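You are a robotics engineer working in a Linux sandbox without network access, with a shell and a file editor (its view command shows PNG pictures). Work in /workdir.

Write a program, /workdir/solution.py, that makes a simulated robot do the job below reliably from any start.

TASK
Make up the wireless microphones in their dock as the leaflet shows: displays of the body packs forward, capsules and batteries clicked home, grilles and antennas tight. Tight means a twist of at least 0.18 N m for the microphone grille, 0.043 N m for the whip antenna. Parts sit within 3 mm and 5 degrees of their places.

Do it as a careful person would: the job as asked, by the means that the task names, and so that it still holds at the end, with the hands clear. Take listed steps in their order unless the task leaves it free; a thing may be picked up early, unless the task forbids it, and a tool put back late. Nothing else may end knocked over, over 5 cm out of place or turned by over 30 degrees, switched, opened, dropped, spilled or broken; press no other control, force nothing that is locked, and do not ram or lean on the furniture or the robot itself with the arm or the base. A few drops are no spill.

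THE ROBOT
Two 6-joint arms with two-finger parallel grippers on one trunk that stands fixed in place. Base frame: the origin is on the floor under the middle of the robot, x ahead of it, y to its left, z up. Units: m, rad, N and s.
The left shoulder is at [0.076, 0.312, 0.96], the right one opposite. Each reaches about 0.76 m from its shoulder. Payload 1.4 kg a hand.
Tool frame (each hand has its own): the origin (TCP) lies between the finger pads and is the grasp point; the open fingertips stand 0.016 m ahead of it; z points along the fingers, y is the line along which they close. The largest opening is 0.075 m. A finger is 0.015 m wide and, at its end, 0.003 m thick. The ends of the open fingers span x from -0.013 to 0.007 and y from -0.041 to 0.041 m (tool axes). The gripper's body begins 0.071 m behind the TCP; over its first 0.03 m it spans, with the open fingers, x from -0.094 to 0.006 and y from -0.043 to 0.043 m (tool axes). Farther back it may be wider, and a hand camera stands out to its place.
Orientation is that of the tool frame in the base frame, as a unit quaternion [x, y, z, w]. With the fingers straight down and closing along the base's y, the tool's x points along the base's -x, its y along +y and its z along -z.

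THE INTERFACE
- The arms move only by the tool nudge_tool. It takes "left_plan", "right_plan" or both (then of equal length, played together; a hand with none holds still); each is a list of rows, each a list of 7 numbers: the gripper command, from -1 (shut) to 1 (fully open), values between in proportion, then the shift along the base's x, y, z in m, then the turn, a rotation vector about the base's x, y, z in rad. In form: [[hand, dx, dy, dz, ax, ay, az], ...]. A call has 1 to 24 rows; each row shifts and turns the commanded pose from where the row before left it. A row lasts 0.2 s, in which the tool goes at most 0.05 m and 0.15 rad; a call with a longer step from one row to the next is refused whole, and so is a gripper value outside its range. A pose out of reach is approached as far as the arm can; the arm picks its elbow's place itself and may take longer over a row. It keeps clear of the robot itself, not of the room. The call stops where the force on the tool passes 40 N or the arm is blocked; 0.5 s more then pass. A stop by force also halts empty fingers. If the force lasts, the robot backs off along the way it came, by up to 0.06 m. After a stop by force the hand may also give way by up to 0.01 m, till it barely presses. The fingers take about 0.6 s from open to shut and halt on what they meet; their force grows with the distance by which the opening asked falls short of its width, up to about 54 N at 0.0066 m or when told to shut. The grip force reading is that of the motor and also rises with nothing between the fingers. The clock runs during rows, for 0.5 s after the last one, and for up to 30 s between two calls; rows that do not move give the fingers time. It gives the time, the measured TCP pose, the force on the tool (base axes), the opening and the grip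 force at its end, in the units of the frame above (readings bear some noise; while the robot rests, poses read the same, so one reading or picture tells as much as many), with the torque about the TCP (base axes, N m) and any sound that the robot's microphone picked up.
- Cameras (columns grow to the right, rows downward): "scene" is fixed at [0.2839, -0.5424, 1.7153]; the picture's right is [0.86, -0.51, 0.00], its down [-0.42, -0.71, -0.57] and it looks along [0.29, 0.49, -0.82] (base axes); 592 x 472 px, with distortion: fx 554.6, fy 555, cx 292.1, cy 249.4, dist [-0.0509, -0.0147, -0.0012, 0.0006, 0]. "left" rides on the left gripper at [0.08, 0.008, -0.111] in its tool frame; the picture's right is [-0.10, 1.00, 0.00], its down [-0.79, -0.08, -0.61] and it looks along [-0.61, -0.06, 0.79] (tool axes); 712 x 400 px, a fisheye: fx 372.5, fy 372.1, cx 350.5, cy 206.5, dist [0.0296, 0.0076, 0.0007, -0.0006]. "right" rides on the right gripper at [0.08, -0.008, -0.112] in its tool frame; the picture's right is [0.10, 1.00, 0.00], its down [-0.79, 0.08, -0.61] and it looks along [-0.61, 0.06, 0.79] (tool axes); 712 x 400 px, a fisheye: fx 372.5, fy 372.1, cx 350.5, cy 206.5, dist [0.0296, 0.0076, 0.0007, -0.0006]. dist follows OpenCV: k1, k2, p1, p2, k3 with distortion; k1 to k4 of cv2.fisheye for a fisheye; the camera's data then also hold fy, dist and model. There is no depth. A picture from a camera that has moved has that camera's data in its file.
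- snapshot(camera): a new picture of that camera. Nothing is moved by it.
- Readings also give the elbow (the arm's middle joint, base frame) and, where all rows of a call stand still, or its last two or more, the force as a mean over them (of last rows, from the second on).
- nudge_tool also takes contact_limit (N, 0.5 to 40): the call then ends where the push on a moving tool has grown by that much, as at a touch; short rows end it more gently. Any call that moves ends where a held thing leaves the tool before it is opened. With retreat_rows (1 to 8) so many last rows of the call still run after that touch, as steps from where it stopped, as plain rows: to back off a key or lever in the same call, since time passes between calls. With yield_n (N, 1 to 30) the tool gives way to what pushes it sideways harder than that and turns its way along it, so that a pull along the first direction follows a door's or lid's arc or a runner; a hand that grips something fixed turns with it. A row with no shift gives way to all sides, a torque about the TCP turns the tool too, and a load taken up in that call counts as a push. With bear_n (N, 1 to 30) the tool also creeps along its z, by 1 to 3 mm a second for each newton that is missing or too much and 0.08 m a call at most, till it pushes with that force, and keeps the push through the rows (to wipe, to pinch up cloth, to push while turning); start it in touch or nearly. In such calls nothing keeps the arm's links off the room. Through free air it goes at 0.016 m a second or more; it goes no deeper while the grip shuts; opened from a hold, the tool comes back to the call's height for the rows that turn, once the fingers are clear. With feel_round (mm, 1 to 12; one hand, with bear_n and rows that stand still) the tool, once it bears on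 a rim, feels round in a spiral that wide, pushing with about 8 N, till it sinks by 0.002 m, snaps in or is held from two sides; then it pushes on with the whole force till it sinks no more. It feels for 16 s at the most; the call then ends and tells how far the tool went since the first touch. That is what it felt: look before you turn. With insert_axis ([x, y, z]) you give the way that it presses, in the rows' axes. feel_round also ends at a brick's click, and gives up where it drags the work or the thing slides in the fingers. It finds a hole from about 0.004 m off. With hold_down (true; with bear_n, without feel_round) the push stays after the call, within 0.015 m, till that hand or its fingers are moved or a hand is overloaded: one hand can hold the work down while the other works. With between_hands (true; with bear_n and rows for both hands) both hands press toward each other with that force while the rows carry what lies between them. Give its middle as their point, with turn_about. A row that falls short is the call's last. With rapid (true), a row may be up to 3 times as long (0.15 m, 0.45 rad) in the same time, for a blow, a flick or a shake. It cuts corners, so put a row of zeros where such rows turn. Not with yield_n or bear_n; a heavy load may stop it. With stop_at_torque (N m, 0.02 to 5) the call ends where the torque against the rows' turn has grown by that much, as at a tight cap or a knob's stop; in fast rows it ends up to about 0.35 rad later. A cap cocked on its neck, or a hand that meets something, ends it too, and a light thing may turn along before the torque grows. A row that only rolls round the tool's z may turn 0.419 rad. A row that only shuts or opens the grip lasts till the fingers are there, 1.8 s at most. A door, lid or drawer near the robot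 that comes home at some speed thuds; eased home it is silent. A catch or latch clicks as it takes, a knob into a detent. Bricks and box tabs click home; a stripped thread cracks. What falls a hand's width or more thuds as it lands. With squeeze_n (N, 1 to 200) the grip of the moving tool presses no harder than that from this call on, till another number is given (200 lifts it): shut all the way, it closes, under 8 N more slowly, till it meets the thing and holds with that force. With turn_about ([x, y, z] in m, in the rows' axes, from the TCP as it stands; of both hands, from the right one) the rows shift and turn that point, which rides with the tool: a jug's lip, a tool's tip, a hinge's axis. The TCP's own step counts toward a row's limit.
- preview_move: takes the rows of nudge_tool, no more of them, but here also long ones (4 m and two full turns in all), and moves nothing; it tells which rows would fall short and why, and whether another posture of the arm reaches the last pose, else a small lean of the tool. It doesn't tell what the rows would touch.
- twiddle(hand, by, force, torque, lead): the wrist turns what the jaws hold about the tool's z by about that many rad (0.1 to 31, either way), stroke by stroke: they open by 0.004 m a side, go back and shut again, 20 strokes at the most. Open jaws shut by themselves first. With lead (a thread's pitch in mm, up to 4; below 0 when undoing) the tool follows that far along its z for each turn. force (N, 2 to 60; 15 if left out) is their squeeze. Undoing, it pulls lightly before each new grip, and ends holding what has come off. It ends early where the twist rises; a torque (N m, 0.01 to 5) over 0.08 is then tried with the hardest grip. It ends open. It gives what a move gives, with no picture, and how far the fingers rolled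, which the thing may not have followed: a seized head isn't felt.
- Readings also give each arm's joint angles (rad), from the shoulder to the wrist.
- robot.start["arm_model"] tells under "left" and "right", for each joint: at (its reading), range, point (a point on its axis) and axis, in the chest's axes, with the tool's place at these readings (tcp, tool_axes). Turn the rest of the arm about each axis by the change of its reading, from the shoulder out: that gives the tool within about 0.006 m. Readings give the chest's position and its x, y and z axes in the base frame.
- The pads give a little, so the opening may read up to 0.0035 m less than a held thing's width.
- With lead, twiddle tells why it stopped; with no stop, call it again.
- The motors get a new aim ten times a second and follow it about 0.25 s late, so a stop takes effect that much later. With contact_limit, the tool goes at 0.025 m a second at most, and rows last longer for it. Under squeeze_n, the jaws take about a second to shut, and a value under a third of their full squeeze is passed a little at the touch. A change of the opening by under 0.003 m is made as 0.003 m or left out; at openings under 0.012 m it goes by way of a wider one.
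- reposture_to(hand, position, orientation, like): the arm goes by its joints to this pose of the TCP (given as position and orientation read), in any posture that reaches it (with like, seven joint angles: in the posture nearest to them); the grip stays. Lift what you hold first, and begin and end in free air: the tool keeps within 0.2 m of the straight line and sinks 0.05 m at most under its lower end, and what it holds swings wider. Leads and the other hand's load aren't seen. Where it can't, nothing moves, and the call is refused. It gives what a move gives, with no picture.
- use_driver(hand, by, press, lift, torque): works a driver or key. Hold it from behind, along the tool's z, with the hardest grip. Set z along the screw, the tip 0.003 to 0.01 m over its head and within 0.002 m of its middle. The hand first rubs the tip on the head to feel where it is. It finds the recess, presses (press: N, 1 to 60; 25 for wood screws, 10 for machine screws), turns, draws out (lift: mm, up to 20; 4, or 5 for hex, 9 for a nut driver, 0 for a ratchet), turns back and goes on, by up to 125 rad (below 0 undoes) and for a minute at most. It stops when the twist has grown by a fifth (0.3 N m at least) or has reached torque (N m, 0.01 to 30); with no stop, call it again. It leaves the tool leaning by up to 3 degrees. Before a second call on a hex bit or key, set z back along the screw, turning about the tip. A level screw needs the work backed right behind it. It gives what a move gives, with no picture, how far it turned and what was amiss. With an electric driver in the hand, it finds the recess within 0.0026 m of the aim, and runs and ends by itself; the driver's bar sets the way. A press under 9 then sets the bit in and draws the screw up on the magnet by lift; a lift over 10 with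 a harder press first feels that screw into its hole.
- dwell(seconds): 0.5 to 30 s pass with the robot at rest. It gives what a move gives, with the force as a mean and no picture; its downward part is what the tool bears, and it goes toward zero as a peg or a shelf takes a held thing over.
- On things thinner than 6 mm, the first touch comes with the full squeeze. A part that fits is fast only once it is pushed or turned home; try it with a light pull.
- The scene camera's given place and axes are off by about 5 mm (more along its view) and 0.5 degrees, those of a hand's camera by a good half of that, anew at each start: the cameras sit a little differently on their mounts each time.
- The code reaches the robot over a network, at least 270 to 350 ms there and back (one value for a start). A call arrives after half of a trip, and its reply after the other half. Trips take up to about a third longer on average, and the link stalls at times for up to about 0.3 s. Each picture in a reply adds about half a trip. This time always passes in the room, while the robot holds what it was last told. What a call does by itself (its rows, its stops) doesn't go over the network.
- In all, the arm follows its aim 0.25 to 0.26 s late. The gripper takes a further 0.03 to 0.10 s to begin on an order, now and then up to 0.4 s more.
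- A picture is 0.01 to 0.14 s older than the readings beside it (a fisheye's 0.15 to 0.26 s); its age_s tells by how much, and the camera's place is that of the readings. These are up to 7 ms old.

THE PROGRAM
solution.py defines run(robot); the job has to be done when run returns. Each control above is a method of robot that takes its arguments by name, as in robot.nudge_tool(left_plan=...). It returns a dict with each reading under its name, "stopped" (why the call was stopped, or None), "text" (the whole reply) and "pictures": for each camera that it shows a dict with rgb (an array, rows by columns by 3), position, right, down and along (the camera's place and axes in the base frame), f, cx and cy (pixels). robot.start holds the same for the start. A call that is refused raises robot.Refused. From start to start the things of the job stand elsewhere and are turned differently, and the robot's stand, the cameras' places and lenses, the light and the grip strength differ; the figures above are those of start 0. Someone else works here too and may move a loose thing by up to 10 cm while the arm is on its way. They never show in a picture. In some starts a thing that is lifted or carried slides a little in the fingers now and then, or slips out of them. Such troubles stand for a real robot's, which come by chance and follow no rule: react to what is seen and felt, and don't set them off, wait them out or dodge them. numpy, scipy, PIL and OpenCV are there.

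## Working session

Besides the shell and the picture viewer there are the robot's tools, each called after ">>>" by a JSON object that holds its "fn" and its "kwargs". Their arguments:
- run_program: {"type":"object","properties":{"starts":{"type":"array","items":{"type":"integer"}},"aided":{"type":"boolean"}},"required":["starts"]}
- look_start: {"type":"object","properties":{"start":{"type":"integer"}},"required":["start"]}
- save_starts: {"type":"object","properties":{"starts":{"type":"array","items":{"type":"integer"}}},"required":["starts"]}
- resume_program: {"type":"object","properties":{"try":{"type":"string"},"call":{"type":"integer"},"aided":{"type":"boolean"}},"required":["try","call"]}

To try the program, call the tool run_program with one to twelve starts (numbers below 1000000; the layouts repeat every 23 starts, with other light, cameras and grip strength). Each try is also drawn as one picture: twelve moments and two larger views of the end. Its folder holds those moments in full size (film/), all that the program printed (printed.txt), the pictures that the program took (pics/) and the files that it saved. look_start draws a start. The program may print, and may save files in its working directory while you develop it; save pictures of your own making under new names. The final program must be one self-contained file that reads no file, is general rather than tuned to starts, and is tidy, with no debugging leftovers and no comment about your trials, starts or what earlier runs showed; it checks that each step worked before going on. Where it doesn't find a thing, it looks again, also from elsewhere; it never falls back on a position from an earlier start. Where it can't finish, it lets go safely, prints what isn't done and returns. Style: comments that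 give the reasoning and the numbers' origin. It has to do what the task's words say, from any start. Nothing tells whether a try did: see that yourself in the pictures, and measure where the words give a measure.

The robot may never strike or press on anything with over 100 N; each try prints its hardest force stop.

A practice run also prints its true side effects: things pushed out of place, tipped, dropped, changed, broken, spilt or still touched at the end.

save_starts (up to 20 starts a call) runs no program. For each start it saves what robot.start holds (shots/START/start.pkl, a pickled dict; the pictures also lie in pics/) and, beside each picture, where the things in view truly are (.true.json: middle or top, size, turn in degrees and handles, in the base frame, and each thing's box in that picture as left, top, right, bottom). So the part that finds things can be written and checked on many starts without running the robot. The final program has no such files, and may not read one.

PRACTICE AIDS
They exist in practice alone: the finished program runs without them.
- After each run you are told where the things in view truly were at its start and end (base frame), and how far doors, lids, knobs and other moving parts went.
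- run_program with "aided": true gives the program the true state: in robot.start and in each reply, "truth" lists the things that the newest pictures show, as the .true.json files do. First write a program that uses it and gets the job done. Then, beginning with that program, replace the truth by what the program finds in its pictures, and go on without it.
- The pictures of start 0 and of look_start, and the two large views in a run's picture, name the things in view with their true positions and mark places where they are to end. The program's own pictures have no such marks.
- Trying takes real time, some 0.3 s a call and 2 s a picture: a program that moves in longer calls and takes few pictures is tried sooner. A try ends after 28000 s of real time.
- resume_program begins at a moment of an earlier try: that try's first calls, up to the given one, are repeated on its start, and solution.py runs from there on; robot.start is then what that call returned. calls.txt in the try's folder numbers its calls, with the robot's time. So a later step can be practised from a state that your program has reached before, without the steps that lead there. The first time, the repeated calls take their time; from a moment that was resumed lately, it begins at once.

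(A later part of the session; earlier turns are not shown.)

```bash
cd /workdir && export OPENBLAS_NUM_THREADS=1 PYTHONPATH=$PYTHONPATH:dev; W=170 dev/seg.sh 050_start96 'CH4 beige pack  t=2663' 0 9; W=170 dev/seg.sh 050_start112 'CH4 battery  t=4059' 0 10;  W=170 dev/seg.sh 050_start94 'dragged' 3 4; W=170 dev/seg.sh 050_start96 'dragged' 3 8; cat dev/t43.py | head -20
```

```text
== CH4 beige pack t=2663
 look 301 [1570] left 
 look 302 [1573] left 
 look 303 [1575] left 
 drag dock 6 0.04 [inf inf inf inf inf inf inf inf 1.6 1.2 1. 1. 1. 1.1 1.4 2.7 inf inf inf inf inf inf inf inf]
 drag left tilt 30 roll 1 [629.7 382.8 772.5] [-38.6 10.4 0. ] [-32.4 1. 0. -0. 0. 100. ] dock(527 329 765 y26 t0)
 look 304 [1581] left poor:black pack 322/0.56, dock 119/0.47 
 look 305 [1585] left poor:dock 117/0.40 
CH4 beige pack: the dock is not where it was thought to be
 look 306 [1589] scene 
== CH4 battery t=4059
 look 368 [2265] right 
 relocate battery ['gap', 'skews'] 5.8 right 50.0 19 1
 look 369 [2269] right 
 look 370 [2272] right 
CH4 battery: the jaws did not close on the battery
 look 371 [2283] scene ~battery
== CH4 battery t=4140
 look 372 [2286] right 
CH4 battery: no grasp brings it to its place
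 look 373 [2289] scene 
 drag right tilt 30 roll -74 [601. -50.6 772.8] [-34.6 20. 0. ] [-21.9 20.4 0. 0. 0. -113.2] dock(590 60 765 y-90 t0)
 look 47 [188] right poor:dock 355/0.49 
 look 48 [194] right poor:dock 365/0.57 
 dragged [20.5 -3.8 13.4 0.4 -81.4 -23.3]
 look 49 [209] left poor:beige pack 24/0.57, capsule 10/0.58 ~dock
 look 50 [212] left poor:beige pack 30/0.56, battery 21/0.57 
 look 51 [214] left poor:beige pack 64/0.58 
 now [22.9 -22.1 -0.5 2.5 4.5 109.9] dock(590 60 765 y-90 t0)
 drag left tilt 30 roll -76 [677.6 315.7 773.4] [-96.6 25.9 0. ] [-90. 6.5 0. 0. -0. 181.6] dock(563 292 765 y9 t0)
 look 143 [892] left 
 look 144 [895] left 
 dragged [32.3 -3.1 18.8 -0.7 -119.8 11.7]
 [902] surprise [2.5 -2.2 20. -13.6 -21.9 -9. ] q [8.6 76. 156.9 23.4 20.7 -129.2] F [4.9 0.6 -6.8]
CH3 black pack: the left arm did not get where it was sent
 look 145 [906] scene poor:dock 123/0.45, handle 14/0.07, grille 15/0.00 
== CH3 black pack t=1596
 register 210 of 377, 2 of 17, doubt 13
 align [51.9 44.5 43.8] [-0.1 0.3 0.2 -0.1 0.7 -0.6]
 look 146 [909] left poor:handle 45/0.00, red ring 18/0.00 ~dock
 drag dock 14 0.04 [inf inf inf inf inf inf inf inf inf inf inf inf inf inf inf inf inf inf inf inf inf inf inf inf inf inf inf inf inf inf inf inf inf inf inf inf inf in
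# t43.py RUN a b name.. : calls with tool position, force and the true pose of the nearest thing of each name
from t24 import *
d=sorted(glob.glob(f'runs/{sys.argv[1]}*'))[-1]; start,log=read_log(d); a,b=map(int,sys.argv[2:4])
for n,name,kw,r,look in log:
    if n>b: break
    if n<a or name=='preview_move': continue
    if name!='nudge_tool': print(n,'look',look,kw['camera']); continue
    side='left' if 'left_plan' in kw else 'right'; p=np.array(r[side+'_position']); s=''
    for nm in sys.argv[4:]:
        c=[t for t in r.get('truth') or [] if nm in t['name']]
        if c: t=min(c,key=lambda t:np.linalg.norm(p-t['centre'])); s+=' %s%s y%d t%d'%(nm[:3],np.array(t['centre'])*1e3,t['yaw'],t['tilt'])
    print(n,side[0],len(kw[side+'_plan']),'w%.1f'%(r[side+'_width']*1e3),p*1e3,'F',np.array(r[side+'_contact_force']),s,r['stopped'] or '',r.get('heard') or '')
```

```bash
cd /workdir && export OPENBLAS_NUM_THREADS=1 PYTHONPATH=$PYTHONPATH:dev; python3 dev/t43.py 050_start112 2270 2277 battery | sed -E 's/ +/ /g'; python3 dev/t43.py 050_start94 195 203 dock| sed -E 's/ +/ /g'; python3 dev/t43.py 050_start96 896 903 dock| sed -E 's/ +/ /g'; python3 dev/ovs.py 050_start96 1 0.7 - 305; cp view/a.png view/b.png; python3 dev/ovs.py 050_start94 1 0.7 - 48; cp view/a.png view/c.png;  python3 dev/ovs.py 050_start112 2 0.7 - 369 370; python3 -c "
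import cv2,numpy as np
r=lambda n:cv2.imread('view/%s.png'%n)
cv2.imwrite('view/a.png',np.vstack([np.hstack([r('b'),r('c')]),r('a')]))"
```

```text
2271 r 7 w74.9 [ 714. -276. 767.] F [-7. -1. 2.] bat[ 736. -276. 749.] y46 t90 
2272 look 370 right
2274 r 4 w74.9 [ 731. -278. 753.] F [-8. 0. 2.] bat[ 736. -276. 749.] y46 t90 
2275 r 1 w74.9 [ 732. -278. 753.] F [12. 0. -3.] bat[ 736. -276. 749.] y46 t90 
2276 r 1 w74.9 [ 732. -280. 756.] F [ 7. 0. -1.] bat[ 736. -276. 749.] y46 t90 
2277 r 1 w74.9 [ 730. -280. 752.] F [-11. 0. 3.] bat[ 736. -276. 749.] y46 t90 
195 r 1 w0.0 [594. -60. 801.] F [-2. -1. 0.] doc[590. 60. 765.] y-90 t0 
196 r 1 w0.0 [591. -62. 793.] F [-5. -2. 1.] doc[590. 60. 765.] y-90 t0 
197 r 1 w0.0 [591. -62. 795.] F [ 2. 1. -0.] doc[590. 60. 765.] y-90 t0 
198 r 1 w0.0 [591. -62. 795.] F [-3. -2. -1.] doc[590. 60. 765.] y-90 t0 
199 r 1 w0.0 [592. -62. 795.] F [ 0. -0. -1.] doc[590. 60. 765.] y-90 t0 
201 r 14 w0.0 [579. -44. 799.] F [ 2. -0. 1.] doc[590. 60. 765.] y-90 t0 
202 r 1 w0.0 [579. -43. 801.] F [-6. -2. -1.] doc[590. 60. 765.] y-90 t0 
203 r 3 w0.0 [579. -42. 837.] F [-0. 0. -1.] doc[590. 60. 765.] y-90 t0 
896 l 1 w0.0 [664. 316. 792.] F [-9. -0. 1.] doc[563. 292. 765.] y9 t0 
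898 l 24 w0.0 [637. 320. 782.] F [15. -2. -2.] doc[563. 292. 765.] y9 t0 
900 l 19 w0.0 [602. 337. 797.] F [14. -3. -3.] doc[562. 293. 765.] y10 t0 
901 l 1 w0.0 [607. 338. 799.] F [ 2. 1. -1.] doc[562. 293. 765.] y10 t0 
902 l 3 w0.0 [604. 340. 814.] F [ 5. 1. -7.] doc[562. 293. 765.] y10 t0 
903 l 1 w10.0 [603. 340. 814.] F [ 6. -0. -8.] doc[562. 293. 765.] y10 t0 
```

View /workdir/view/a.png

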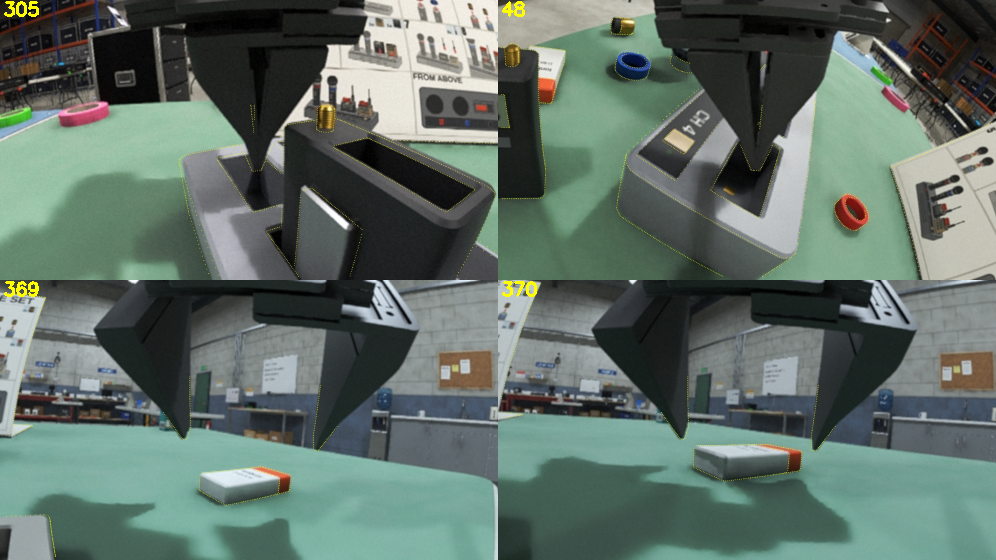

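```bash
cd /workdir && export OPENBLAS_NUM_THREADS=1 PYTHONPATH=$PYTHONPATH:dev; W=150 dev/seg.sh 050_start95 '== CH3 battery' 0 30
```

```text
== CH3 battery t=2710
 legs [('left', 80, 5, 1.1, 2.2)]
 look 230 [1428] left 
 look 231 [1433] left 
 look 232 [1437] left 
 look 233 [1442] left poor:red ring 29/0.41 
 look 234 [1445] right poor:black pack 47/0.52 
 look 235 [1446] left 
 look 236 [1448] right poor:black pack 34/0.48 
 look 237 [1449] left 
 look 238 [1452] right poor:black pack 38/0.52 
 look 239 [1453] left poor:blue ring 32/0.60 
 look 240 [1457] right poor:black pack 46/0.55 
 look 241 [1458] left poor:beige pack 10/0.58 
 hop [0. 0.] lined up [2.1 -1. 8.9 2.5 -22.2 0.1] batter(637 144 874 y82 t2)
 set in [1.4 -0.6 -2. 2. -26.1 0.1] batter(636 144 864 y82 t3)
 look 242 [1464] left 
 look 243 [1466] right 
 look 244 [1467] left 
 hop [0. 0.] lined up [1.5 -0.9 7.3 -4.3 -22.8 -11.6] batter(635 143 873 y81 t3)
 set in [0.9 -1.4 -2.3 -11.2 -20.5 -11.6] batter(635 144 864 y81 t3)
 look 245 [1472] left 
 look 246 [1474] right poor:black pack 39/0.54 
 look 247 [1475] left poor:blue ring 32/0.49 
 look 248 [1478] right 
 look 249 [1479] left 
 hop [1.1 0. ] lined up [1.3 0.3 4.3 1.3 -3.2 -1.5] batter(636 145 869 y81 t2)
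 set in [2.2 0.1 -1.8 1.3 -0.9 -1.5] batter(637 145 864 y81 t2)
 look 250 [1486] left 
 look 251 [1489] right poor:black pack 30/0.51 
 look 252 [1490] left 
```

```bash
cd /workdir && export OPENBLAS_NUM_THREADS=1 PYTHONPATH=$PYTHONPATH:dev; python3 dev/t34.py 050_start95 "black pack" 232 234 235 240 241 249;  python3 dev/t34.py 050_start95 "battery" 240 241 249; python3 dev/ovs.py 050_start95 1 1.4 - 240 241
```

```text
232 left [([636, 157, 751], 84)] [([0.634, 0.153, 0.796], 84.0), ([0.639, 0.235, 0.796], 84.0)]
234 right [([636, 158, 751], 84)] [([0.634, 0.153, 0.796], 84.0), ([0.639, 0.235, 0.796], 84.0)]
235 left [([636, 158, 751], 84)] [([0.634, 0.153, 0.796], 84.0), ([0.639, 0.235, 0.796], 84.0)]
240 right [([633, 158, 752], 81)] [([0.634, 0.153, 0.796], 84.0), ([0.639, 0.235, 0.796], 84.0)]
241 left [([633, 157, 752], 81)] [([0.634, 0.153, 0.796], 84.0), ([0.639, 0.235, 0.796], 84.0)]
249 left [([633, 158, 751], 82)] [([0.633, 0.153, 0.796], 85.0), ([0.639, 0.235, 0.796], 84.0)]
240 right [([637, 148, 842], -99), ([375, -121, 749], -136)] [([0.637, 0.146, 0.874], 82.0), ([0.352, -0.103, 0.749], -136.0)]
241 left [([637, 149, 842], -99), ([375, -121, 749], -136)] [([0.637, 0.146, 0.874], 82.0), ([0.352, -0.103, 0.749], -136.0)]
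249 left [([635, 149, 839], -98), ([375, -121, 749], -136)] [([0.635, 0.145, 0.872], 81.0), ([0.352, -0.103, 0.749], -136.0)]
```

View /workdir/view/a.png

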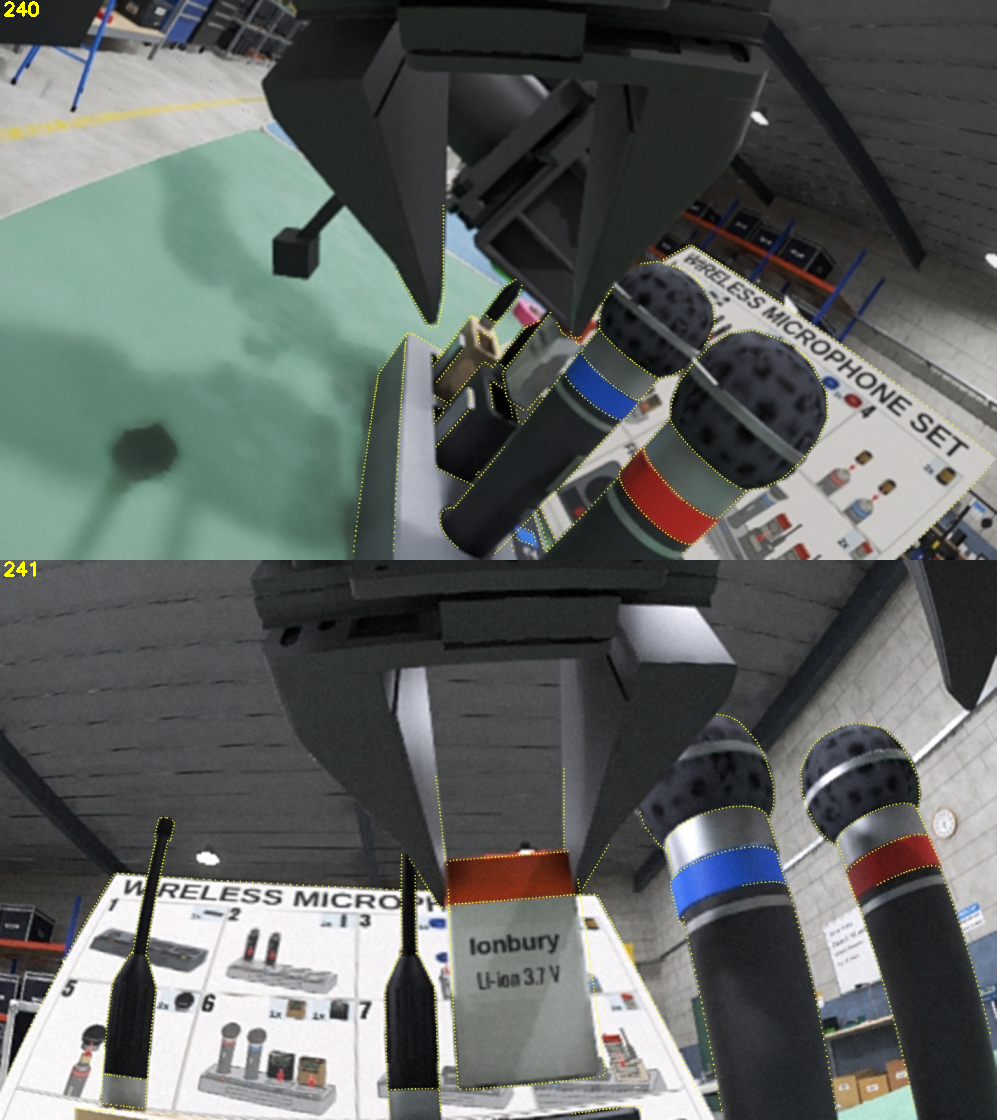

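```bash
cd /workdir && export OPENBLAS_NUM_THREADS=1 PYTHONPATH=$PYTHONPATH:dev
cat > dev/t45.py <<'E'
# refit the pack's shape on close looks: t45.py black|beige
import sys,pickle,glob,offline
G=offline.load(); globals().update(G)
import builtins; print=builtins.print
which=sys.argv[1]; old={'beige':BEIGE_PACK,'black':BLACK_PACK}[which]; colour=old.solids[0].colour
byname={s.name:s for s in G.values() if isinstance(s,Shape)}
data=[]; rng=np.random.default_rng(1)
files=[f for r in ('047','050') for f in glob.glob(f'runs/{r}*/ov/*.pkl')]; rng.shuffle(files)
for f in files:
    d=pickle.load(open(f,'rb'))
    T=next((T for n,T in d['bodies'] if n==old.name),None)
    if T is None or d['side']=='scene': continue
    v=View(d['picture'],d['T']); c=place(T,old.centre)
    if v.grain(c)>0.5*MM or not v.shows(v.project(c),30): continue
    k=[i for i,(n,_) in enumerate(d['bodies']) if n=='finger']
    sc=[(byname[n],T) for n,T in d['bodies'] if n in byname and n not in(old.name,'finger')]+[(s,d['bodies'][i][1]) for s,i in zip([FINGERS[1],FINGERS[0],FINGERS[0],FINGERS[1]],k)]
    sc=[(s,U) for s,U in sc if np.linalg.norm(place(U,s.centre)-c)<s.radius+.2]
    T,l,sh=fit_alone(v,old,T,spread_of(1,1),sc)
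    if sh>.45 and l>100: data.append([v,T,sc])
    if len(data)>=36: break
G['skin']=lambda *a:None
def make(p):
    hx,hy,r,z0,z1,b0,b1,sr,sz,s0,s1,sy,dx,d0,d1,cx,cy,c0,c1=p
    body=Solid(np.vstack([loop(hx-i,hy-i,r-i,z,steps=3) for i,z in ((b0,z0),(0,z0+b0),(0,z1-b1),(b1,z1))]),colour,(r,0))
    return Shape('p',[body,tube(sr,z1,sz,GOLD,at=(22,0)),patch((s0,s1),(-sy,sy),z1,np.multiply(colour,.4)),
        brick((-dx,dx),(-hy-.1,-hy),(d0,d1),(122,138,108),flat=True),brick((-cx,cx),(hy,cy),(c0,c1),(110,132,116),trust=.5,vague=True)])
names='hx hy r z0 z1 b0 b1 sr sz s0 s1 sy dx d0 d1 cx cy c0 c1'.split()
p=np.array([32,12,4,0,82,1.2,1.2,2.8,88.3,-27,9.4,7.2]+([22.9,56,75.8] if which=='beige' else [21.2,57.3,74.5])+[11.1,15.7,2,68])
def score(p,refit=False):
    s=make(p); tot=[]; 
    for e in data:
        v,T,sc=e
        if refit: e[1]=T=fit_alone(v,s,T,spread_of(1,1.5),sc)[0]
        b=[(s,T)]+sc; E=Edges(v,b,[0],3.0)
        o,st=E.search(v,v.project(E.points(b)),np.full(len(E.owner),4.))
        tot.append(np.average((np.exp(-.5*(o/1.2)**2)*(st>.2)).max(1),weights=E.weight))
    return np.mean(tot)
print(len(data),'old share',np.mean([fit_alone(v,old,T,spread_of(1,1),sc)[2] for v,T,sc in data]))
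for it,step in enumerate((.6,.5,.3,.25)):
    best=score(p,True)
    for i in range(len(p)):
        if names[i] in('hx','z0','z1'): continue
        for s in (1,-1):
            ok=False
            for _ in range(4):
                q=p.copy(); q[i]+=s*step*(3 if names[i]=='c0' else 1)
                if min(q[5],q[6])<.1 or q[2]<max(q[5],q[6])+.1: break
                v=score(q)
                if v<=best+3e-4: break
                best,p,ok=v,q,True
            if ok: break
    print('%.3f'%best,' '.join('%s=%.1f'%x for x in zip(names,p)),flush=True)
print('new share',np.mean([fit_alone(v,make(p),T,spread_of(1,1),sc)[2] for v,T,sc in data]))
E
(timeout 560 python3 dev/t45.py black > /tmp/black.txt 2>&1 &); timeout 560 python3 dev/t45.py beige; sleep 5; cat /tmp/black.txt
```

```text
36 old share 0.6461938619505051
0.715 hx=32.0 hy=12.0 r=4.0 z0=0.0 z1=82.0 b0=1.2 b1=1.2 sr=2.8 sz=88.3 s0=-28.2 s1=9.4 sy=7.2 dx=22.9 d0=56.0 d1=75.8 cx=11.1 cy=15.7 c0=2.0 c1=68.0
0.727 hx=32.0 hy=12.0 r=4.0 z0=0.0 z1=82.0 b0=0.7 b1=1.2 sr=2.8 sz=88.3 s0=-28.2 s1=9.4 sy=7.2 dx=22.9 d0=56.0 d1=75.8 cx=11.1 cy=15.7 c0=2.0 c1=68.0
0.743 hx=32.0 hy=12.0 r=4.3 z0=0.0 z1=82.0 b0=0.7 b1=1.2 sr=2.8 sz=88.3 s0=-28.2 s1=9.7 sy=7.2 dx=22.9 d0=56.0 d1=75.8 cx=11.1 cy=15.7 c0=2.9 c1=68.0
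0.750 hx=32.0 hy=12.0 r=4.3 z0=0.0 z1=82.0 b0=0.7 b1=1.2 sr=2.8 sz=88.3 s0=-28.5 s1=9.7 sy=7.2 dx=22.9 d0=56.0 d1=75.8 cx=11.1 cy=15.7 c0=2.9 c1=68.0
new share 0.7726608815409666
36 old share 0.8288211876742966
0.809 hx=32.0 hy=12.0 r=4.0 z0=0.0 z1=82.0 b0=1.2 b1=1.2 sr=2.8 sz=88.3 s0=-27.0 s1=9.4 sy=7.2 dx=21.2 d0=57.3 d1=74.5 cx=11.1 cy=15.1 c0=2.0 c1=69.8
0.812 hx=32.0 hy=12.0 r=4.0 z0=0.0 z1=82.0 b0=0.7 b1=1.2 sr=2.8 sz=88.3 s0=-27.0 s1=9.4 sy=7.2 dx=21.2 d0=57.3 d1=74.5 cx=11.1 cy=15.1 c0=2.0 c1=69.8
0.814 hx=32.0 hy=12.0 r=4.0 z0=0.0 z1=82.0 b0=0.4 b1=1.2 sr=2.8 sz=88.3 s0=-27.0 s1=9.4 sy=7.2 dx=21.2 d0=57.3 d1=74.5 cx=11.1 cy=15.1 c0=2.0 c1=69.8
0.817 hx=32.0 hy=12.0 r=4.2 z0=0.0 z1=82.0 b0=0.4 b1=1.2 sr=2.8 sz=88.5 s0=-27.2 s1=9.4 sy=7.2 dx=21.2 d0=57.3 d1=74.5 cx=11.1 cy=15.1 c0=2.0 c1=69.8
new share 0.8434146668184908
```

```bash
cd /workdir && export OPENBLAS_NUM_THREADS=1 PYTHONPATH=$PYTHONPATH:dev; cat src/e_world.py | sed -n 1,193p | awk '/def places/,/^$/' ; grep -h "weight" runs/050*/dbg.txt | sed -E 's/\[|\]//g' | awk '{v=$NF; $NF=""; $1=""; a[$0]=a[$0]" "v} END{for(k in a) print k":"a[k]}' | cut -c1-160; W=200 dev/seg.sh 050_start112 'CH2 grille  t=1265' 0 66 | grep -v look | sed -E 's/ miss \[[^]]*\]//; s/dock\(.*//' | tail -42 | cut -c1-150
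```

```text
    def places(self, thing):
        """Poses in which a thing could be put down: the roomiest spot in each tile of the table, turned all ways."""
        shape, apart = thing.shape, self.distances()
        table = (self.bare | (apart.pop(thing) < 0.015)).astype(np.uint8)
        free = np.min([(cv2.distanceTransform(table, cv2.DIST_L2, 5) - 1) * CELL, *apart.values()], 0)
        worth = np.where((reach_to(CELLS) < 0.62) & (CELLS[..., 0] > 0.24) & (np.abs(CELLS[..., 1]) < 0.6), free, 0)
        poses = []
        for _ in range(24):
            spot = CELLS.reshape(-1, 3)[np.argmax(np.minimum(worth, shape.radius + 0.03) - 0.01 * np.abs(CELLS[..., 1]))]
            worth[np.linalg.norm(CELLS - spot, axis=-1) < 0.1] = 0
            for rest in RESTS.get(shape, [UPRIGHT]):
                headings = np.arange(0, 1 if shape in ROUND and rest is UPRIGHT else 360, 20) * DEG
                turned = resting(shape, rest, spot, headings)
                column, row = np.rint((place(turned, shape.skin) - CELLS[0, 0]) / CELL).astype(int).T[:2]
                poses += list(turned[free[row, column].min(0) > 0.012])
        return poses

 grille : 0.4 0.4 0.4 0.4 0.3 0.5 0.4 0.5 0.4 0.4 0.3
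 red ring : 0.2 0.2 0.3 0.3 0.2
 capsule : 0.3 0.3 0.3 0.3 0.3 0.3 0.4 0.3 0.3 0.2 0.3 0.3 0.3 0.3 0.3 0.3 0.2 0.3 0.3
 handle : 2. 1.7 1.7 2.3 2. 1.7 2. 1.5 2.1 1.4 2. 2. 1.5 1.8 1.7 1.7 1.8 1.7
 black pack : 0.9 0.8 0.9 0.8 0.9 0.7 0.8 0.9 0.8 0.7 0.9 -0.1 1.
 beige pack : 0.2 0.5 1.2 0.7 0.6 0.6 0.8 0.8 0.7 0.8
 blue ring : 0.2 0.2 0.3 0.2 0.3 0.2
 antenna : -0. 0.5 0.2 0.1 0.2 0.2 0.3 0.2 0.2 0.1 0.3 0.3 0.3 0.2
 battery : 0.3 0.3 0.3 0.3 0.5 0.5 0.4 0.4 0.4 0.4 0.4 0.5 0.5 0.6
 set in [0.6 -0.3 -5. 7. 19.6 0. ] grille(564 165 958 y-180 t1)
 creep 0.0 to go 20.3 [0.9 -0.2 -0. 2.5 0. 5.2] grille(563 164 950 y-180 t1)
 creep -0.0 to go 15.9 [0.9 -0.9 -0. 0.4 -5.2 -2.4] grille(564 164 946 y-180 t1)
 creep -0.4 to go 6.9 [0.1 -2.7 0. -3. -0.8 -1. ] grille(563 163 937 y-180 t1)
 creep -0.3 to go -0.4 [1.2 -0.6 -0. 5.9 -1.4 -0.5] grille(564 165 930 y-179 t0)
 seen [-0.2 0.4 -0.4 -10.8 1.1 -5.2] grille(565 164 930 y-179 t0) handle(564 164 834 y-82 t0)
 weight grille [0.5]
 strokes left tilt 35 cost 2.3 [260. 360. 305.]
 stroke sq 10 None twist 0.00 end 0.11 give [4.3 -6.8] grille(564 164 930 y81 t0) handle(564 164 834 y-107 t0) 
 stroke sq 10 None twist 0.00 end 0.06 give [4.3 -6.8] grille(563 166 930 y-19 t0) handle(563 165 834 y-147 t0) 
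 stroke sq 10 None twist 0.00 end 0.05 give [4.3 -6.8] grille(563 165 929 y-119 t0) handle(563 165 834 y-165 t0) 
 stroke sq 10 None twist 0.00 end 0.10 give [4.3 -6.8] grille(562 165 929 y141 t1) handle(563 165 834 y173 t1) 
 stroke sq 10 None twist 0.00 end 0.05 give [4.3 -6.8] grille(562 165 929 y41 t0) handle(563 164 834 y150 t0) 
 stroke sq 10 None twist 0.00 end 0.05 give [4.3 -6.8] grille(563 166 929 y-60 t1) handle(563 165 834 y117 t1) 
 stroke sq 10 None twist 0.00 end 0.02 give [4.3 -6.8] grille(562 165 929 y-160 t0) handle(563 164 834 y101 t0) 
 stroke sq 10 None twist 0.00 end 0.06 give [4.3 -6.8] grille(561 166 928 y100 t1) handle(562 165 834 y77 t1) 
 stroke sq 10 None twist 0.06 end 0.06 give [4.3 -6.8] grille(563 167 928 y-1 t1) handle(563 165 834 y45 t1) 
 stroke sq 10 None twist 0.07 end 0.05 give [4.3 -6.8] grille(562 167 928 y-100 t1) handle(563 166 834 y18 t1) 
 stroke sq 200 [3.7 -5.9 -8. ] twist 0.06 end 0.03 give [6.5 -10.3] grille(569 159 928 y160 t3) handle(566 162 834 y15 t3) 
 stroke sq 200 [3.7 -5.9 -8. ] twist 0.07 end 0.02 give [7.4 -11.1] grille(570 159 928 y59 t3) handle(566 162 834 y12 t3) 
 stroke sq 200 [3.7 -5.9 -8. ] twist 0.05 end 0.06 give [8.5 -11.7] grille(570 155 928 y-40 t4) handle(567 161 834 y4 t4) 
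 stroke sq 200 [3.7 -5.9 -8. ] twist 0.14 end 0.14 give [8.4 -14.6] grille(569 157 927 y-128 t3) handle(566 162 834 y-23 t3) 
 stroke sq 200 [4.8 -7.6 -10.3] twist 0.23 end 0.50 give [8.7 -15.7] grille(570 160 927 y147 t3) handle(567 162 834 y-103 t3) 
 stroke sq 200 [4.8 -7.6 -10.3] twist 0.21 end 0.42 give [8. -13.8] grille(570 159 927 y55 t3) handle(567 162 834 y166 t3) 
 stroke sq 200 [4.8 -7.6 -10.3] twist 0.22 end 0.54 give [7.7 -14.4] grille(571 159 927 y-34 t3) handle(567 162 834 y78 t3) 
 stroke sq 200 [4.8 -7.6 -10.3] twist 0.22 end 0.53 give [8.3 -13.8] grille(571 159 927 y-124 t3) handle(567 162 834 y-12 t3) 
 stroke sq 200 [4.8 -7.6 -10.3] twist 0.20 end 0.51 give [8.3 -13.8] grille(571 159 927 y146 t3) handle(567 162 834 y-102 t3) 
 stroke sq 200 [4.8 -7.6 -10.3] twist 0.26 end 0.71 give [8.4 -14.4] grille(572 159 927 y57 t3) handle(567 162 834 y170 t3) 
CH2 grille: the CH2 grille did not come tight
== CH2 grille t=1773
 strokes left tilt 30 cost 2.4 [260. 360. 305.]
 stroke sq 10 None twist 0.07 end 0.05 give [4.3 -6.8] grille(565 163 927 y-47 t0) handle(565 164 834 y66 t0) 
 stroke sq 10 None twist 0.05 end 0.07 give [4.3 -6.8] grille(563 165 927 y-148 t1) handle(564 164 834 y-35 t1) 
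 stroke sq 200 [4.8 -7.6 -10.4] twist 0.28 end 0.73 give [6.2 -11.8] grille(572 159 927 y118 t3) handle(568 161 834 y-128 t3) 
 stroke sq 200 [4.8 -7.6 -10.4] twist 0.35 end 0.61 give [7.3 -13.1] grille(571 158 927 y27 t3) handle(567 161 834 y141 t3) 
 stroke sq 200 [4.8 -7.6 -10.4] twist 0.30 end 0.62 give [8.7 -13.5] grille(572 158 927 y-63 t3) handle(568 161 834 y52 t3) 
 stroke sq 200 [4.8 -7.6 -10.4] twist 0.25 end 0.66 give [8.9 -13.2] grille(572 158 927 y-154 t3) handle(568 161 834 y-38 t3) 
 stroke sq 200 [4.8 -7.6 -10.4] twist 0.29 end 0.62 give [8.9 -13.3] grille(572 158 927 y116 t3) handle(568 161 834 y-128 t3) 
 stroke sq 200 [4.8 -7.6 -10.4] twist 0.31 end 0.67 give [9.5 -13.3] grille(572 157 927 y26 t3) handle(568 160 834 y142 t3) 
 stroke sq 200 [4.8 -7.6 -10.4] twist 0.40 end 0.68 give [8.6 -13.8] grille(572 157 927 y-64 t3) handle(568 160 834 y53 t3) 
 result [0.5 -0.1 0.3] true grille c=[0.566, 0.162, 0.927] z=[0.899, 0.955] yaw -68.0 tilt 0; est-true [0.9 -0.7 -0.3]
CHECKPOINT 1007
```

```bash
cd /workdir && export OPENBLAS_NUM_THREADS=1 PYTHONPATH=$PYTHONPATH:dev; cat dev/ed.py; python3 - <<'E'
from ed import *
edit('src/b_shapes.py',
('''def body_pack(name, colour):
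    """The display is on the -y face and the belt clip on the +y face."""
    return Shape(name, [block(32, 11.9, 4.3, 0, 81.1, colour), tube(2.8, 81.1, 88.3, GOLD, at=(22, 0)),
                        patch((-27, 9.4), (-7.2, 7.2), 81.1, np.multiply(colour, 0.4)),
                        brick((-21.3, 21.3), (-12, -11.9), (56.7, 74.2), (122, 138, 108), flat=True),
                        brick((-11.1, 11.1), (11.9, 15.7), (2, 68), (110, 132, 116), trust=0.5, vague=True)])


BLACK_PACK, BEIGE_PACK = body_pack('black pack', (50, 56, 52)), body_pack('beige pack', (192, 174, 128))
''','''def body_pack(name, colour, rim):
    """The display is on the -y face and the belt clip on the +y face. The display's black `rim` shows only on a pale pack."""
    body = [loop(32 - bevel, 12 - bevel, 4.2 - bevel, z, steps=3) for bevel, z in ((0.6, 0), (0, 0.6), (0, 80.8), (1.2, 82))]
    return Shape(name, [Solid(np.vstack(body), colour, (4.2, 0)), tube(2.8, 82, 88.4, GOLD, at=(22, 0)),
                        patch((-27.5, 9.5), (-7.2, 7.2), 82, np.multiply(colour, 0.4)),
                        brick((-21.3 - rim, 21.3 + rim), (-12.1, -12), (57.4 - rim, 74.4 + rim), (122, 138, 108), flat=True),
                        brick((-11.1, 11.1), (12, 15.5), (2, 69), (110, 132, 116), trust=0.5, vague=True)])


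BLACK_PACK, BEIGE_PACK = body_pack('black pack', (50, 56, 52), 0), body_pack('beige pack', (192, 174, 128), 1.5)
'''))
edit('src/c_vision.py',
('''        self.x[slot] *= keep
        self.cov[slot] *= keep
        self.cov[:, slot] *= keep
        self.loosen(slot, np.asarray(spread) * np.sqrt(1 - keep ** 2))
''','''        self.x[slot] *= keep
        self.cov.T[:, slot] *= keep
        self.cov[:, slot] *= keep
        self.loosen(slot, np.asarray(spread) * np.sqrt(1 - keep ** 2))
'''),
('''    def observe(self, H, value, noise):
        gain = np.linalg.solve(H @ self.cov @ H.T + np.diag(np.square(noise)), H @ self.cov).T
        self.x = self.x + gain @ (value - H @ self.x)
''','''    def observe(self, H, value, noise, credible=np.inf):
        """Values that are off by more than `credible` spreads count the less, the farther off they are."""
        miss, doubt = value - H @ self.x, H @ self.cov @ H.T + np.diag(np.square(noise))
        gain = np.linalg.solve(doubt, H @ self.cov).T / max(miss @ np.linalg.solve(doubt, miss) / credible ** 2, 1)
        if credible < 99: CHI.append(miss @ np.linalg.solve(doubt, miss))  # DEV
        self.x = self.x + gain @ miss
'''),
('''    found = ((np.abs(miss) < 1.2) & (strength > 0.2)).any(1)
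''','''    # From close by it shows that the large things' edges are rounded off by a millimetre.
    leeway = np.array([max(1.2, shape.solids[0].creases * MM / view.grain(T[:3, 3])) for shape, T in bodies[:count]])
    found = ((np.abs(miss) < leeway[edges.owner, None]) & (strength > 0.2)).any(1)
'''))
edit('src/c_vision.py',
('''    leeway = np.array([max(1.2, shape.solids[0].creases * MM / view.grain(T[:3, 3])) for shape, T in bodies[:count]])
    found = ((np.abs(miss) < leeway[edges.owner, None]) & (strength > 0.2)).any(1)
''','''    rounding = np.array([f.shape.solids[0].creases * MM for f in frames])[edges.owner] / view.grain(points)
    found = ((np.abs(miss) < np.maximum(rounding, 1.2)[:, None]) & (strength > 0.2)).any(1)
'''),
("return np.linalg.norm(point - self.eye) / self.focal[0]","return np.linalg.norm(point - self.eye, axis=-1) / self.focal[0]"))
edit('src/d_arm.py',
("        self.estimate.observe(H, lag, self.SCATTER)\n","        self.estimate.observe(H, lag, self.SCATTER, credible=6)  # beyond that, the hand has more likely touched something\n"),
('''    def stiffness_at(self, point):
        """How many newtons it takes to raise a point of the tool by a metre."""
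        return 1 / np.sum(self.jacobian_at(point)[2] ** 2 / STIFFNESS)
''','''    def give_at(self, point):
        """How a point of the tool shifts for each newton on it, as a matrix."""
        J = self.jacobian_at(point)
        return J / STIFFNESS @ J.T
'''))
edit('src/e_sight.py',
('''    def shake(self, share):
        self.loosen(share * self.freedom, self.pivot)
''','''    def shake(self, share):
        """Allow for a move by this share of its freedom. However often it is shaken, a seat keeps its part about its axis."""
        if self.seat and self.parent:
            keep = np.sqrt(max(1 - share ** 2, 0))
            self.estimate.fade(self.slot, np.array([keep, keep, 1, keep, keep, keep]), 0)
        self.loosen(share * self.freedom, self.pivot)
'''),
('''    def retrace(self, arm, thing, play):
        """Seek, in the last picture, a thing that has slid in its seat or in the hand by more than edges can bridge.

        `play` is the spread of such a slide. Gives the thing's (edge length, share found) afterwards.
        """
''','''    def retrace(self, arm, thing, play, share):
        """Seek, in the last picture, a thing that has slid in its seat or in the hand by more than edges can bridge.

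        `play` is the spread of such a slide. The `share` of its edges found so far has to be clearly beaten.
        Gives that share afterwards.
        """
'''),
('''        if length < 8 or agreed < 0.6:
            return length, 0.0
        thing.rest_on(parent, inverse(parent.T) @ T, thing.freedom, thing.pivot)
        thing.loosen(0.2 * play, thing.pivot)
        return self.fit(view, arm.camera, [t for t in self.things if self.in_view(view, t)] + self.fingers[arm])[thing]
''','''        print('   retrace', thing.name, '%.2f -> %.2f' % (share, agreed), gap(inverse(parent.T) @ T, thing.local) * 1e3)  # DEV
        if length < 8 or agreed < max(share + 0.18, 0.6):
            return share
        slide = gap(inverse(parent.T) @ T, thing.origin) * (play > 0)
        thing.rest_on(parent, moved(thing.origin, slide), thing.freedom, thing.pivot)
        thing.loosen(0.2 * thing.slide, thing.pivot)
        return self.fit(view, arm.camera, [t for t in self.things if self.in_view(view, t)] + self.fingers[arm])[thing][1]
'''))
edit('src/g_skills.py',
("WEIGHTS = {HANDLE: 1.4,","WEIGHTS = {HANDLE: 1.8,"),
('''        if not thing.loose and thing.parent is not arm.partner and length > 8 and share < 0.65:
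            share = max(share, self.world.retrace(arm, thing, thing.slide)[1])
''','''        # What the other hand holds shows smaller, so it takes more to doubt its place.
        for scale, least, enough in ((1, 40, 0.5),) if thing.parent is arm.partner else ((1, 8, 0.65), (2.3, 8, 0.45)):
            if not thing.loose and length > least and share < enough:
                share = self.world.retrace(arm, thing, scale * thing.slide, share)
'''),
('''        """Inspect a loose thing whose pose is in doubt, or known only from coarser pictures. Gives whether it was."""
        unsure = thing.loose and thing.grain > grain
        for _ in range(3 * int(unsure)):
            self.inspect(thing)
            if thing.grain < np.inf:
                break
''','''        """Inspect a thing whose pose is in doubt, or a loose one known only from coarser pictures. Gives whether it was."""
        unsure = thing.grain > grain if thing.loose else thing.grain == np.inf
        for _ in range(3 * int(unsure)):
            self.inspect(thing)
            if thing.grain < np.inf or not thing.loose:
                break
'''),
("* arm.stiffness_at(place(T, foot)), -most, most)","/ arm.give_at(place(T, foot))[2, 2], -most, most)"))
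edit('src/h_fitting.py',
("            seat.base.root.grain = np.inf\n","            seat.base.grain = seat.base.root.grain = np.inf\n"),
('''        """Line the held thing up over its seat, till new pictures ask for no more than a trifle."""
''','''        """Line the held thing up over its seat, till new pictures ask for no more than a trifle.

        Gives whether it is free of the seat: a thread may catch unawares, and the light part below then rises with it.
        """
'''),
('''            self.watch(arm, eyes, seat)
            mouth = place(seat.at(fit.entry - MM), (*hop, 0))
''','''            self.watch(arm, eyes, seat)
            if seat.holds(thing):
                return False
            mouth = place(seat.at(fit.entry - MM), (*hop, 0))
'''),
('''and was < 4 * fit.aim:
                break
''','''and was < 4 * fit.aim:
                break
        return True

    def set_back(self, arm, seat):
        """Lower the held thing till the part that has risen with it sits in this seat again."""
        T = arm.T
        self.creep(arm, lambda height: shift(0, 0, height) @ T, -max(seat.miss(seat.part)[1], 0), 1)
        self.relax(arm)
        seat.take_to_be(0, 2)
'''),
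('''            self.hover(arm, eyes, seat, spin, hop)
''','''            if not self.hover(arm, eyes, seat, spin, hop):
                print('   caught', seat.miss(thing), tr(self.world, thing, seat.base))  # DEV
                return None if seat.base.loose else self.set_back(arm, seat.below)
'''),
('''        thing, fit = arm.load, seat.fit
        deep = fit.entry - fit.landing > 0.01
''','''        thing, fit = arm.load, seat.fit
'''),
("3 * deep)","3 * fit.deep)"),
('''                aside, height, _ = seat.miss(thing)
                print('   seen',''','''                print('   seen','''),
('''                # That a part has gone down a deep seat says more than pictures of a strained hand do.
                if aside < (7 if deep else 2.5) * MM and height < fit.release:
                    return
''','''                if seat.holds(thing):
                    return None
'''),
('''            seat.base.shake(1)
            self.check_load(arm)
''','''            seat.base.shake(1)
            seat.base.loosen(spread_of((0, 0, 3 * (seat.shape is ANTENNA)), 0))
            self.check_load(arm)
'''),
('''        thing.origin = shift(0, 0, (0 if clicked else max(sunk, 0)) - seat.miss(thing)[1]) @ thing.origin
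        thing.loosen(spread_of((0, 0, 2), 0))
''','''        seat.take_to_be(0 if clicked else max(sunk, 0), 2)
'''))
edit('src/g_skills.py',
('''        self.stops = np.linspace(self.landing, max(self.release - 3 * MM, self.landing), 4)
''','''        self.stops = np.linspace(self.landing, max(self.release - 3 * MM, self.landing), 4)
        self.deep = entry - landing > 10
'''),
('''    def sits(self):
''','''    def holds(self, thing):
        """Whether a part is in far enough to be let go. That it has gone down a deep seat says more than pictures of a strained hand do."""
        aside, height, _ = self.miss(thing)
        return aside < (7 if self.fit.deep else 2.5) * MM and height < self.fit.release

    def take_to_be(self, height, doubt):
        """The part has been moved to about this height above its place; pictures will tell the last `doubt` millimetres."""
        self.part.origin = shift(0, 0, height - self.miss(self.part)[1]) @ self.part.origin
        self.part.loosen(spread_of((0, 0, doubt), 0))

    def sits(self):
'''))
edit('src/i_job.py',
("(-8.8, 0, 33.6)","(-9, 0, 33.6)"),
('''above < seat.fit.entry + (0.015 if self.slipped(arm) else -0.008):''','''above < max(seat.fit.entry + (0.015 if self.slipped(arm) else -0.008), seat.fit.release):'''),
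('''        seat.part.origin = shift(0, 0, -seat.miss(seat.part)[1]) @ seat.part.origin
        seat.part.loosen(spread_of((0, 0, 1), 0))
''','''        seat.take_to_be(0, 1)
'''),
('''        self.clear_up(seat.base.root)
        if seat.part is None:
''','''        self.clear_up(seat.base.root)
        self.clear_up(seat.base)
        if seat.part is None:
'''))
edit('dev/dbg.py',("MISS = []","MISS = []; CHI = []"),("    M = np.array(MISS)\n","    M = np.array(MISS); print('chi2 percentiles', np.percentile(CHI or [0], [50, 90, 97, 99, 99.8]))\n"))
E
cat dev/full.py; grep -n "grain" src/*.py | grep -v "view.grain" | cut -c1-140
```

```text
def edit(p,*pairs):
    p=p if p.startswith('/') else '/workdir/'+p
    s=open(p).read()
    for a,b in pairs:
        assert s.count(a)==1,(s.count(a),a)
        s=s.replace(a,b)
    open(p,'w').write(s)
def between(p,a,b,new):
    p=p if p.startswith('/') else '/workdir/'+p
    s=open(p).read(); i=s.index(a); j=s.index(b,i) if b else len(s)
    open(p,'w').write(s[:i]+new+s[j:])
def run(robot):
    job = Job(Spy(robot)); job.work()
    builtins.print('t=%.0f calls=%d looks=%d undone=%s' % (job.world.robot.t, job.world.robot.n, LOOKS[0], [s.name for s in job.seats if not s.done]))
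src/c_vision.py:52:    def grain(self, point):
src/c_vision2.py:29:    # The hue of a dark thing is little more than the light's cast and the camera's grain.
src/e_sight.py:36:        self.grain = np.inf  # of the last picture in which its colours were matched; inf while its pose is in doubt
src/e_sight.py:125:                thing.grain = np.inf
src/g_skills.py:186:    def clear_up(self, thing, grain=CLEAR_GRAIN):
src/g_skills.py:188:        unsure = thing.grain > grain if thing.loose else thing.grain == np.inf
src/g_skills.py:191:            if thing.grain < np.inf or not thing.loose:
src/g_skills.py:193:        thing.grain = min(thing.grain, grain)
src/g_skills.py:199:        missed = not self.sees(arm, thing) and (thing.loose or thing.root.grain == np.inf)
src/g_skills.py:201:            thing.root.grain = np.inf
src/h_fitting.py:53:            seat.base.grain = seat.base.root.grain = np.inf
src/h_making_way.py:145:        thing.grain = np.inf
```

```bash
cd /workdir && export OPENBLAS_NUM_THREADS=1 PYTHONPATH=$PYTHONPATH:dev; python3 - <<'E'
from ed import *
between('src/h_making_way.py','''        # The soft arm would ride up over the thing''','''        arm.open_to(0.03)''','''        thing.move_to(travel @ thing.T)
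        thing.grain = np.inf
        thing.shake(10)
        self.draw(arm, tool, pull, *((18, 0) if thing.shape is DOCK else (3, 1.2)))
''')
edit('src/h_making_way.py',
('''    def drag(self, thing, outlook, lengths):
''','''    def draw(self, arm, tool, pull, most, bearing):
        """Draw the fingertips along from a pose, `bearing` down with so many newtons, and lift them off.

        The soft arm would lag behind and ride up, so what each short step misses by is made up for by a force, of `most` newtons at most.
        """
        def bear(distance, forces):
            T = shift(distance * along) @ tool
            arm.follow([arm.joints(T)] * len(forces), speed=0.25, free=False, push=[(f, place(T, FINGERTIP)) for f in forces])
            return place(T, FINGERTIP) - place(arm.T, FINGERTIP)

        along, force, done, stalls = unit(pull), np.zeros(3), 0.0, 0
        bear(0, [force])
        for _ in range(70):
            miss = bear(done + 8 * MM, [force - bearing * UP])
            print('   draw %.0f' % (done * 1e3), force, miss * 1e3, arm.force)  # DEV
            done, stalls = done + 8 * MM - miss @ along, stalls + (np.linalg.norm(force) > 0.99 * most and miss @ along > 6 * MM)
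            # The fingers go some way before they meet the thing.
            if done > np.linalg.norm(pull) + 0.01 or stalls > 3:
                break
            give = arm.give_at(place(arm.T, FINGERTIP)) + MM * np.eye(3)
            force = force + 0.6 * (np.linalg.solve(give, miss) if not bearing else miss * [1, 1, 0] / (along @ give @ along))
            force *= min(most / np.linalg.norm(force), 1)
        bear(done - 4 * MM, [share * force for share in (0.6, 0.3, 0)])
        arm.allow_for_strain()
        self.withdraw(arm, shift(0, 0, 0.035) @ arm.T)

    def drag(self, thing, outlook, lengths):
'''),
("np.array([0, 7]) if hollows else np.arange(15, 70, 6)","np.array([0, 7]) if hollows else np.arange(-9, 70, 6)"),
("np.array([4, 6, 9, 15]) * MM))","depths * MM))"),
("        beyonds = np.array([0, 7]) if hollows else np.arange(-9, 70, 6)\n",
 "        # Where they can't get behind a solid thing, friction on its top will do.\n        beyonds, depths = (np.r_[0, 7], np.r_[4, 6, 9, 15]) if hollows else (np.r_[-9:70:6], np.r_[-5, 4, 6, 9, 15])\n"),
('''    def relocate(self, thing, spots, distance):
        """Put a loose thing down so far from these spots, if need be by a grasp that isn't square to it. Gives whether it could be."""
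''','''    def relocate(self, thing, spots, distance, kinds=SQUARE + SKEWED):
        """Put a loose thing down so far from these spots, by one of these kinds of grasp. Gives whether it could be."""
'''),
("for options in ({}, {'gap': RELEASE_GAP}, SKEWED) * bool(stops):","for options in kinds * bool(stops):"),
("SKEWED = {'gap': 26 * MM, 'skews': np.array([-45, -30, -15, 15, 30, 45]) * DEG}\n",
 "SQUARE = [{}, {'gap': RELEASE_GAP}]\nSKEWED = [{'gap': 26 * MM, 'skews': np.array([-30, -15, 15, 30]) * DEG}]  # more askew, the jaws squeeze a part out\n"),
("for options, toll in (({}, 0), (SKEWED, 2)))","for options, toll in ((SQUARE[0], 0), (SKEWED[0], 2)))"),
('''                    lambda thing: self.relocate(thing, thing.middle[None], 0.1),
                    lambda thing: self.drag(thing, partial(grasp_cost, thing), PART_PULLS),
''','''                    lambda thing: self.relocate(thing, thing.middle[None], 0.1, SQUARE),
                    lambda thing: self.drag(thing, partial(grasp_cost, thing), PART_PULLS),
                    lambda thing: self.relocate(thing, thing.middle[None], 0.1, SKEWED),
'''))
edit('src/i_job.py',
('''                self.clear_hands()
                world.look()
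''','''                self.clear_hands(put_down=attempts % 3 == 0)  # now and then a new grasp is tried
                world.look()
'''))
E
ls runs/050_start94/ck* runs/050_start96/ck* runs/050_start112/ck* runs/050_start95/ck* runs/050_start102/ck* | sed 's/runs.050_start//; s/.pkl//' | tr '\n' ' '; grep -n "CHECKPOINT\|^==" runs/050_start94/dbg.txt | head -8;  grep -B1 "CH3 black pack  t=1546" runs/050_start96/dbg.txt; grep -B1 "CH4 battery  t=4059\|CH4 beige pack  t=2101" runs/050_start112/dbg.txt; grep -B1 "CH3 battery  t=2710" runs/050_start95/dbg.txt; ls dev/x*.py | tail -3; cat dev/x16.py | head -20
```

```text
102/ck151 102/ck1660 102/ck1836 102/ck1953 102/ck204 102/ck253 102/ck301 102/ck348 102/ck38 102/ck540 102/ck785 102/ck86 102/ck894 112/ck1007 112/ck1072 112/ck143 112/ck1557 112/ck1786 112/ck184 112/ck2161 112/ck2258 112/ck249 112/ck298 112/ck425 112/ck56 112/ck623 112/ck99 94/ck1037 94/ck109 94/ck1121 94/ck1207 94/ck1417 94/ck1587 94/ck1663 94/ck1740 94/ck175 94/ck38 94/ck721 94/ck771 94/ck820 95/ck1000 95/ck1220 95/ck1424 95/ck148 95/ck196 95/ck241 95/ck293 95/ck38 95/ck436 95/ck633 95/ck848 95/ck86 95/ck922 96/ck121 96/ck1550 96/ck1921 96/ck193 96/ck2056 96/ck234 96/ck271 96/ck38 96/ck387 96/ck460 96/ck664 96/ck886 1:== the dock  t=0
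14:CHECKPOINT 38
15:== CH1 handle  t=80
49:CHECKPOINT 109
50:== CH2 handle  t=191
81:CHECKPOINT 175
82:== CH1 red ring  t=285
187:== CH1 red ring  t=787
CHECKPOINT 886
== CH3 black pack  t=1546
CHECKPOINT 1072
== CH4 beige pack  t=2101
--
CHECKPOINT 2258
== CH4 battery  t=4059
CHECKPOINT 1424
== CH3 battery  t=2710
dev/x8.py
dev/x9.py
dev/x_base.py
def lean_test(job):
    w = job.world; seat = next(s for s in job.seats if s.shape is GRILLE and s.part); st = job.lone_strokes(seat.part)
    while st.turned < 2.5 * TURN: st.stroke(10)
    along = job.dock.part.T[:3, 0]
    for k in range(int(1.3 * TURN / (st.high - st.low)) + 1): st.stroke(200, 5 * along - 5 * UP)
    for F, D in ((0, 0), (3, 3), (3, 8), (5, 5), (5, 10), (7, 7), (7, 12), (9, 10), (0, 0)): st.stroke(200, F * along - D * UP)
    st.leave(); job.sink(seat); job.confirm(st.arm, seat.part)
def run(robot):
    job = Job(Spy(robot)); k = int(abs(robot.start['left_position'][0]) * 1e4) % 2
    for i in (0, 1, 2, 3 + k, 5 + k): job.attend_to(job.seats[i])
    job.screw_grille = lambda seat: None
    seat = job.seats[7 + k]
    for _ in range(3):
        try: job.complete(seat); break
        except Trouble as t: print(t); job.clear_hands()
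    del job.screw_grille; checkpoint(job.world.robot, job)
    lean_test(job); job.clear_hands()
```

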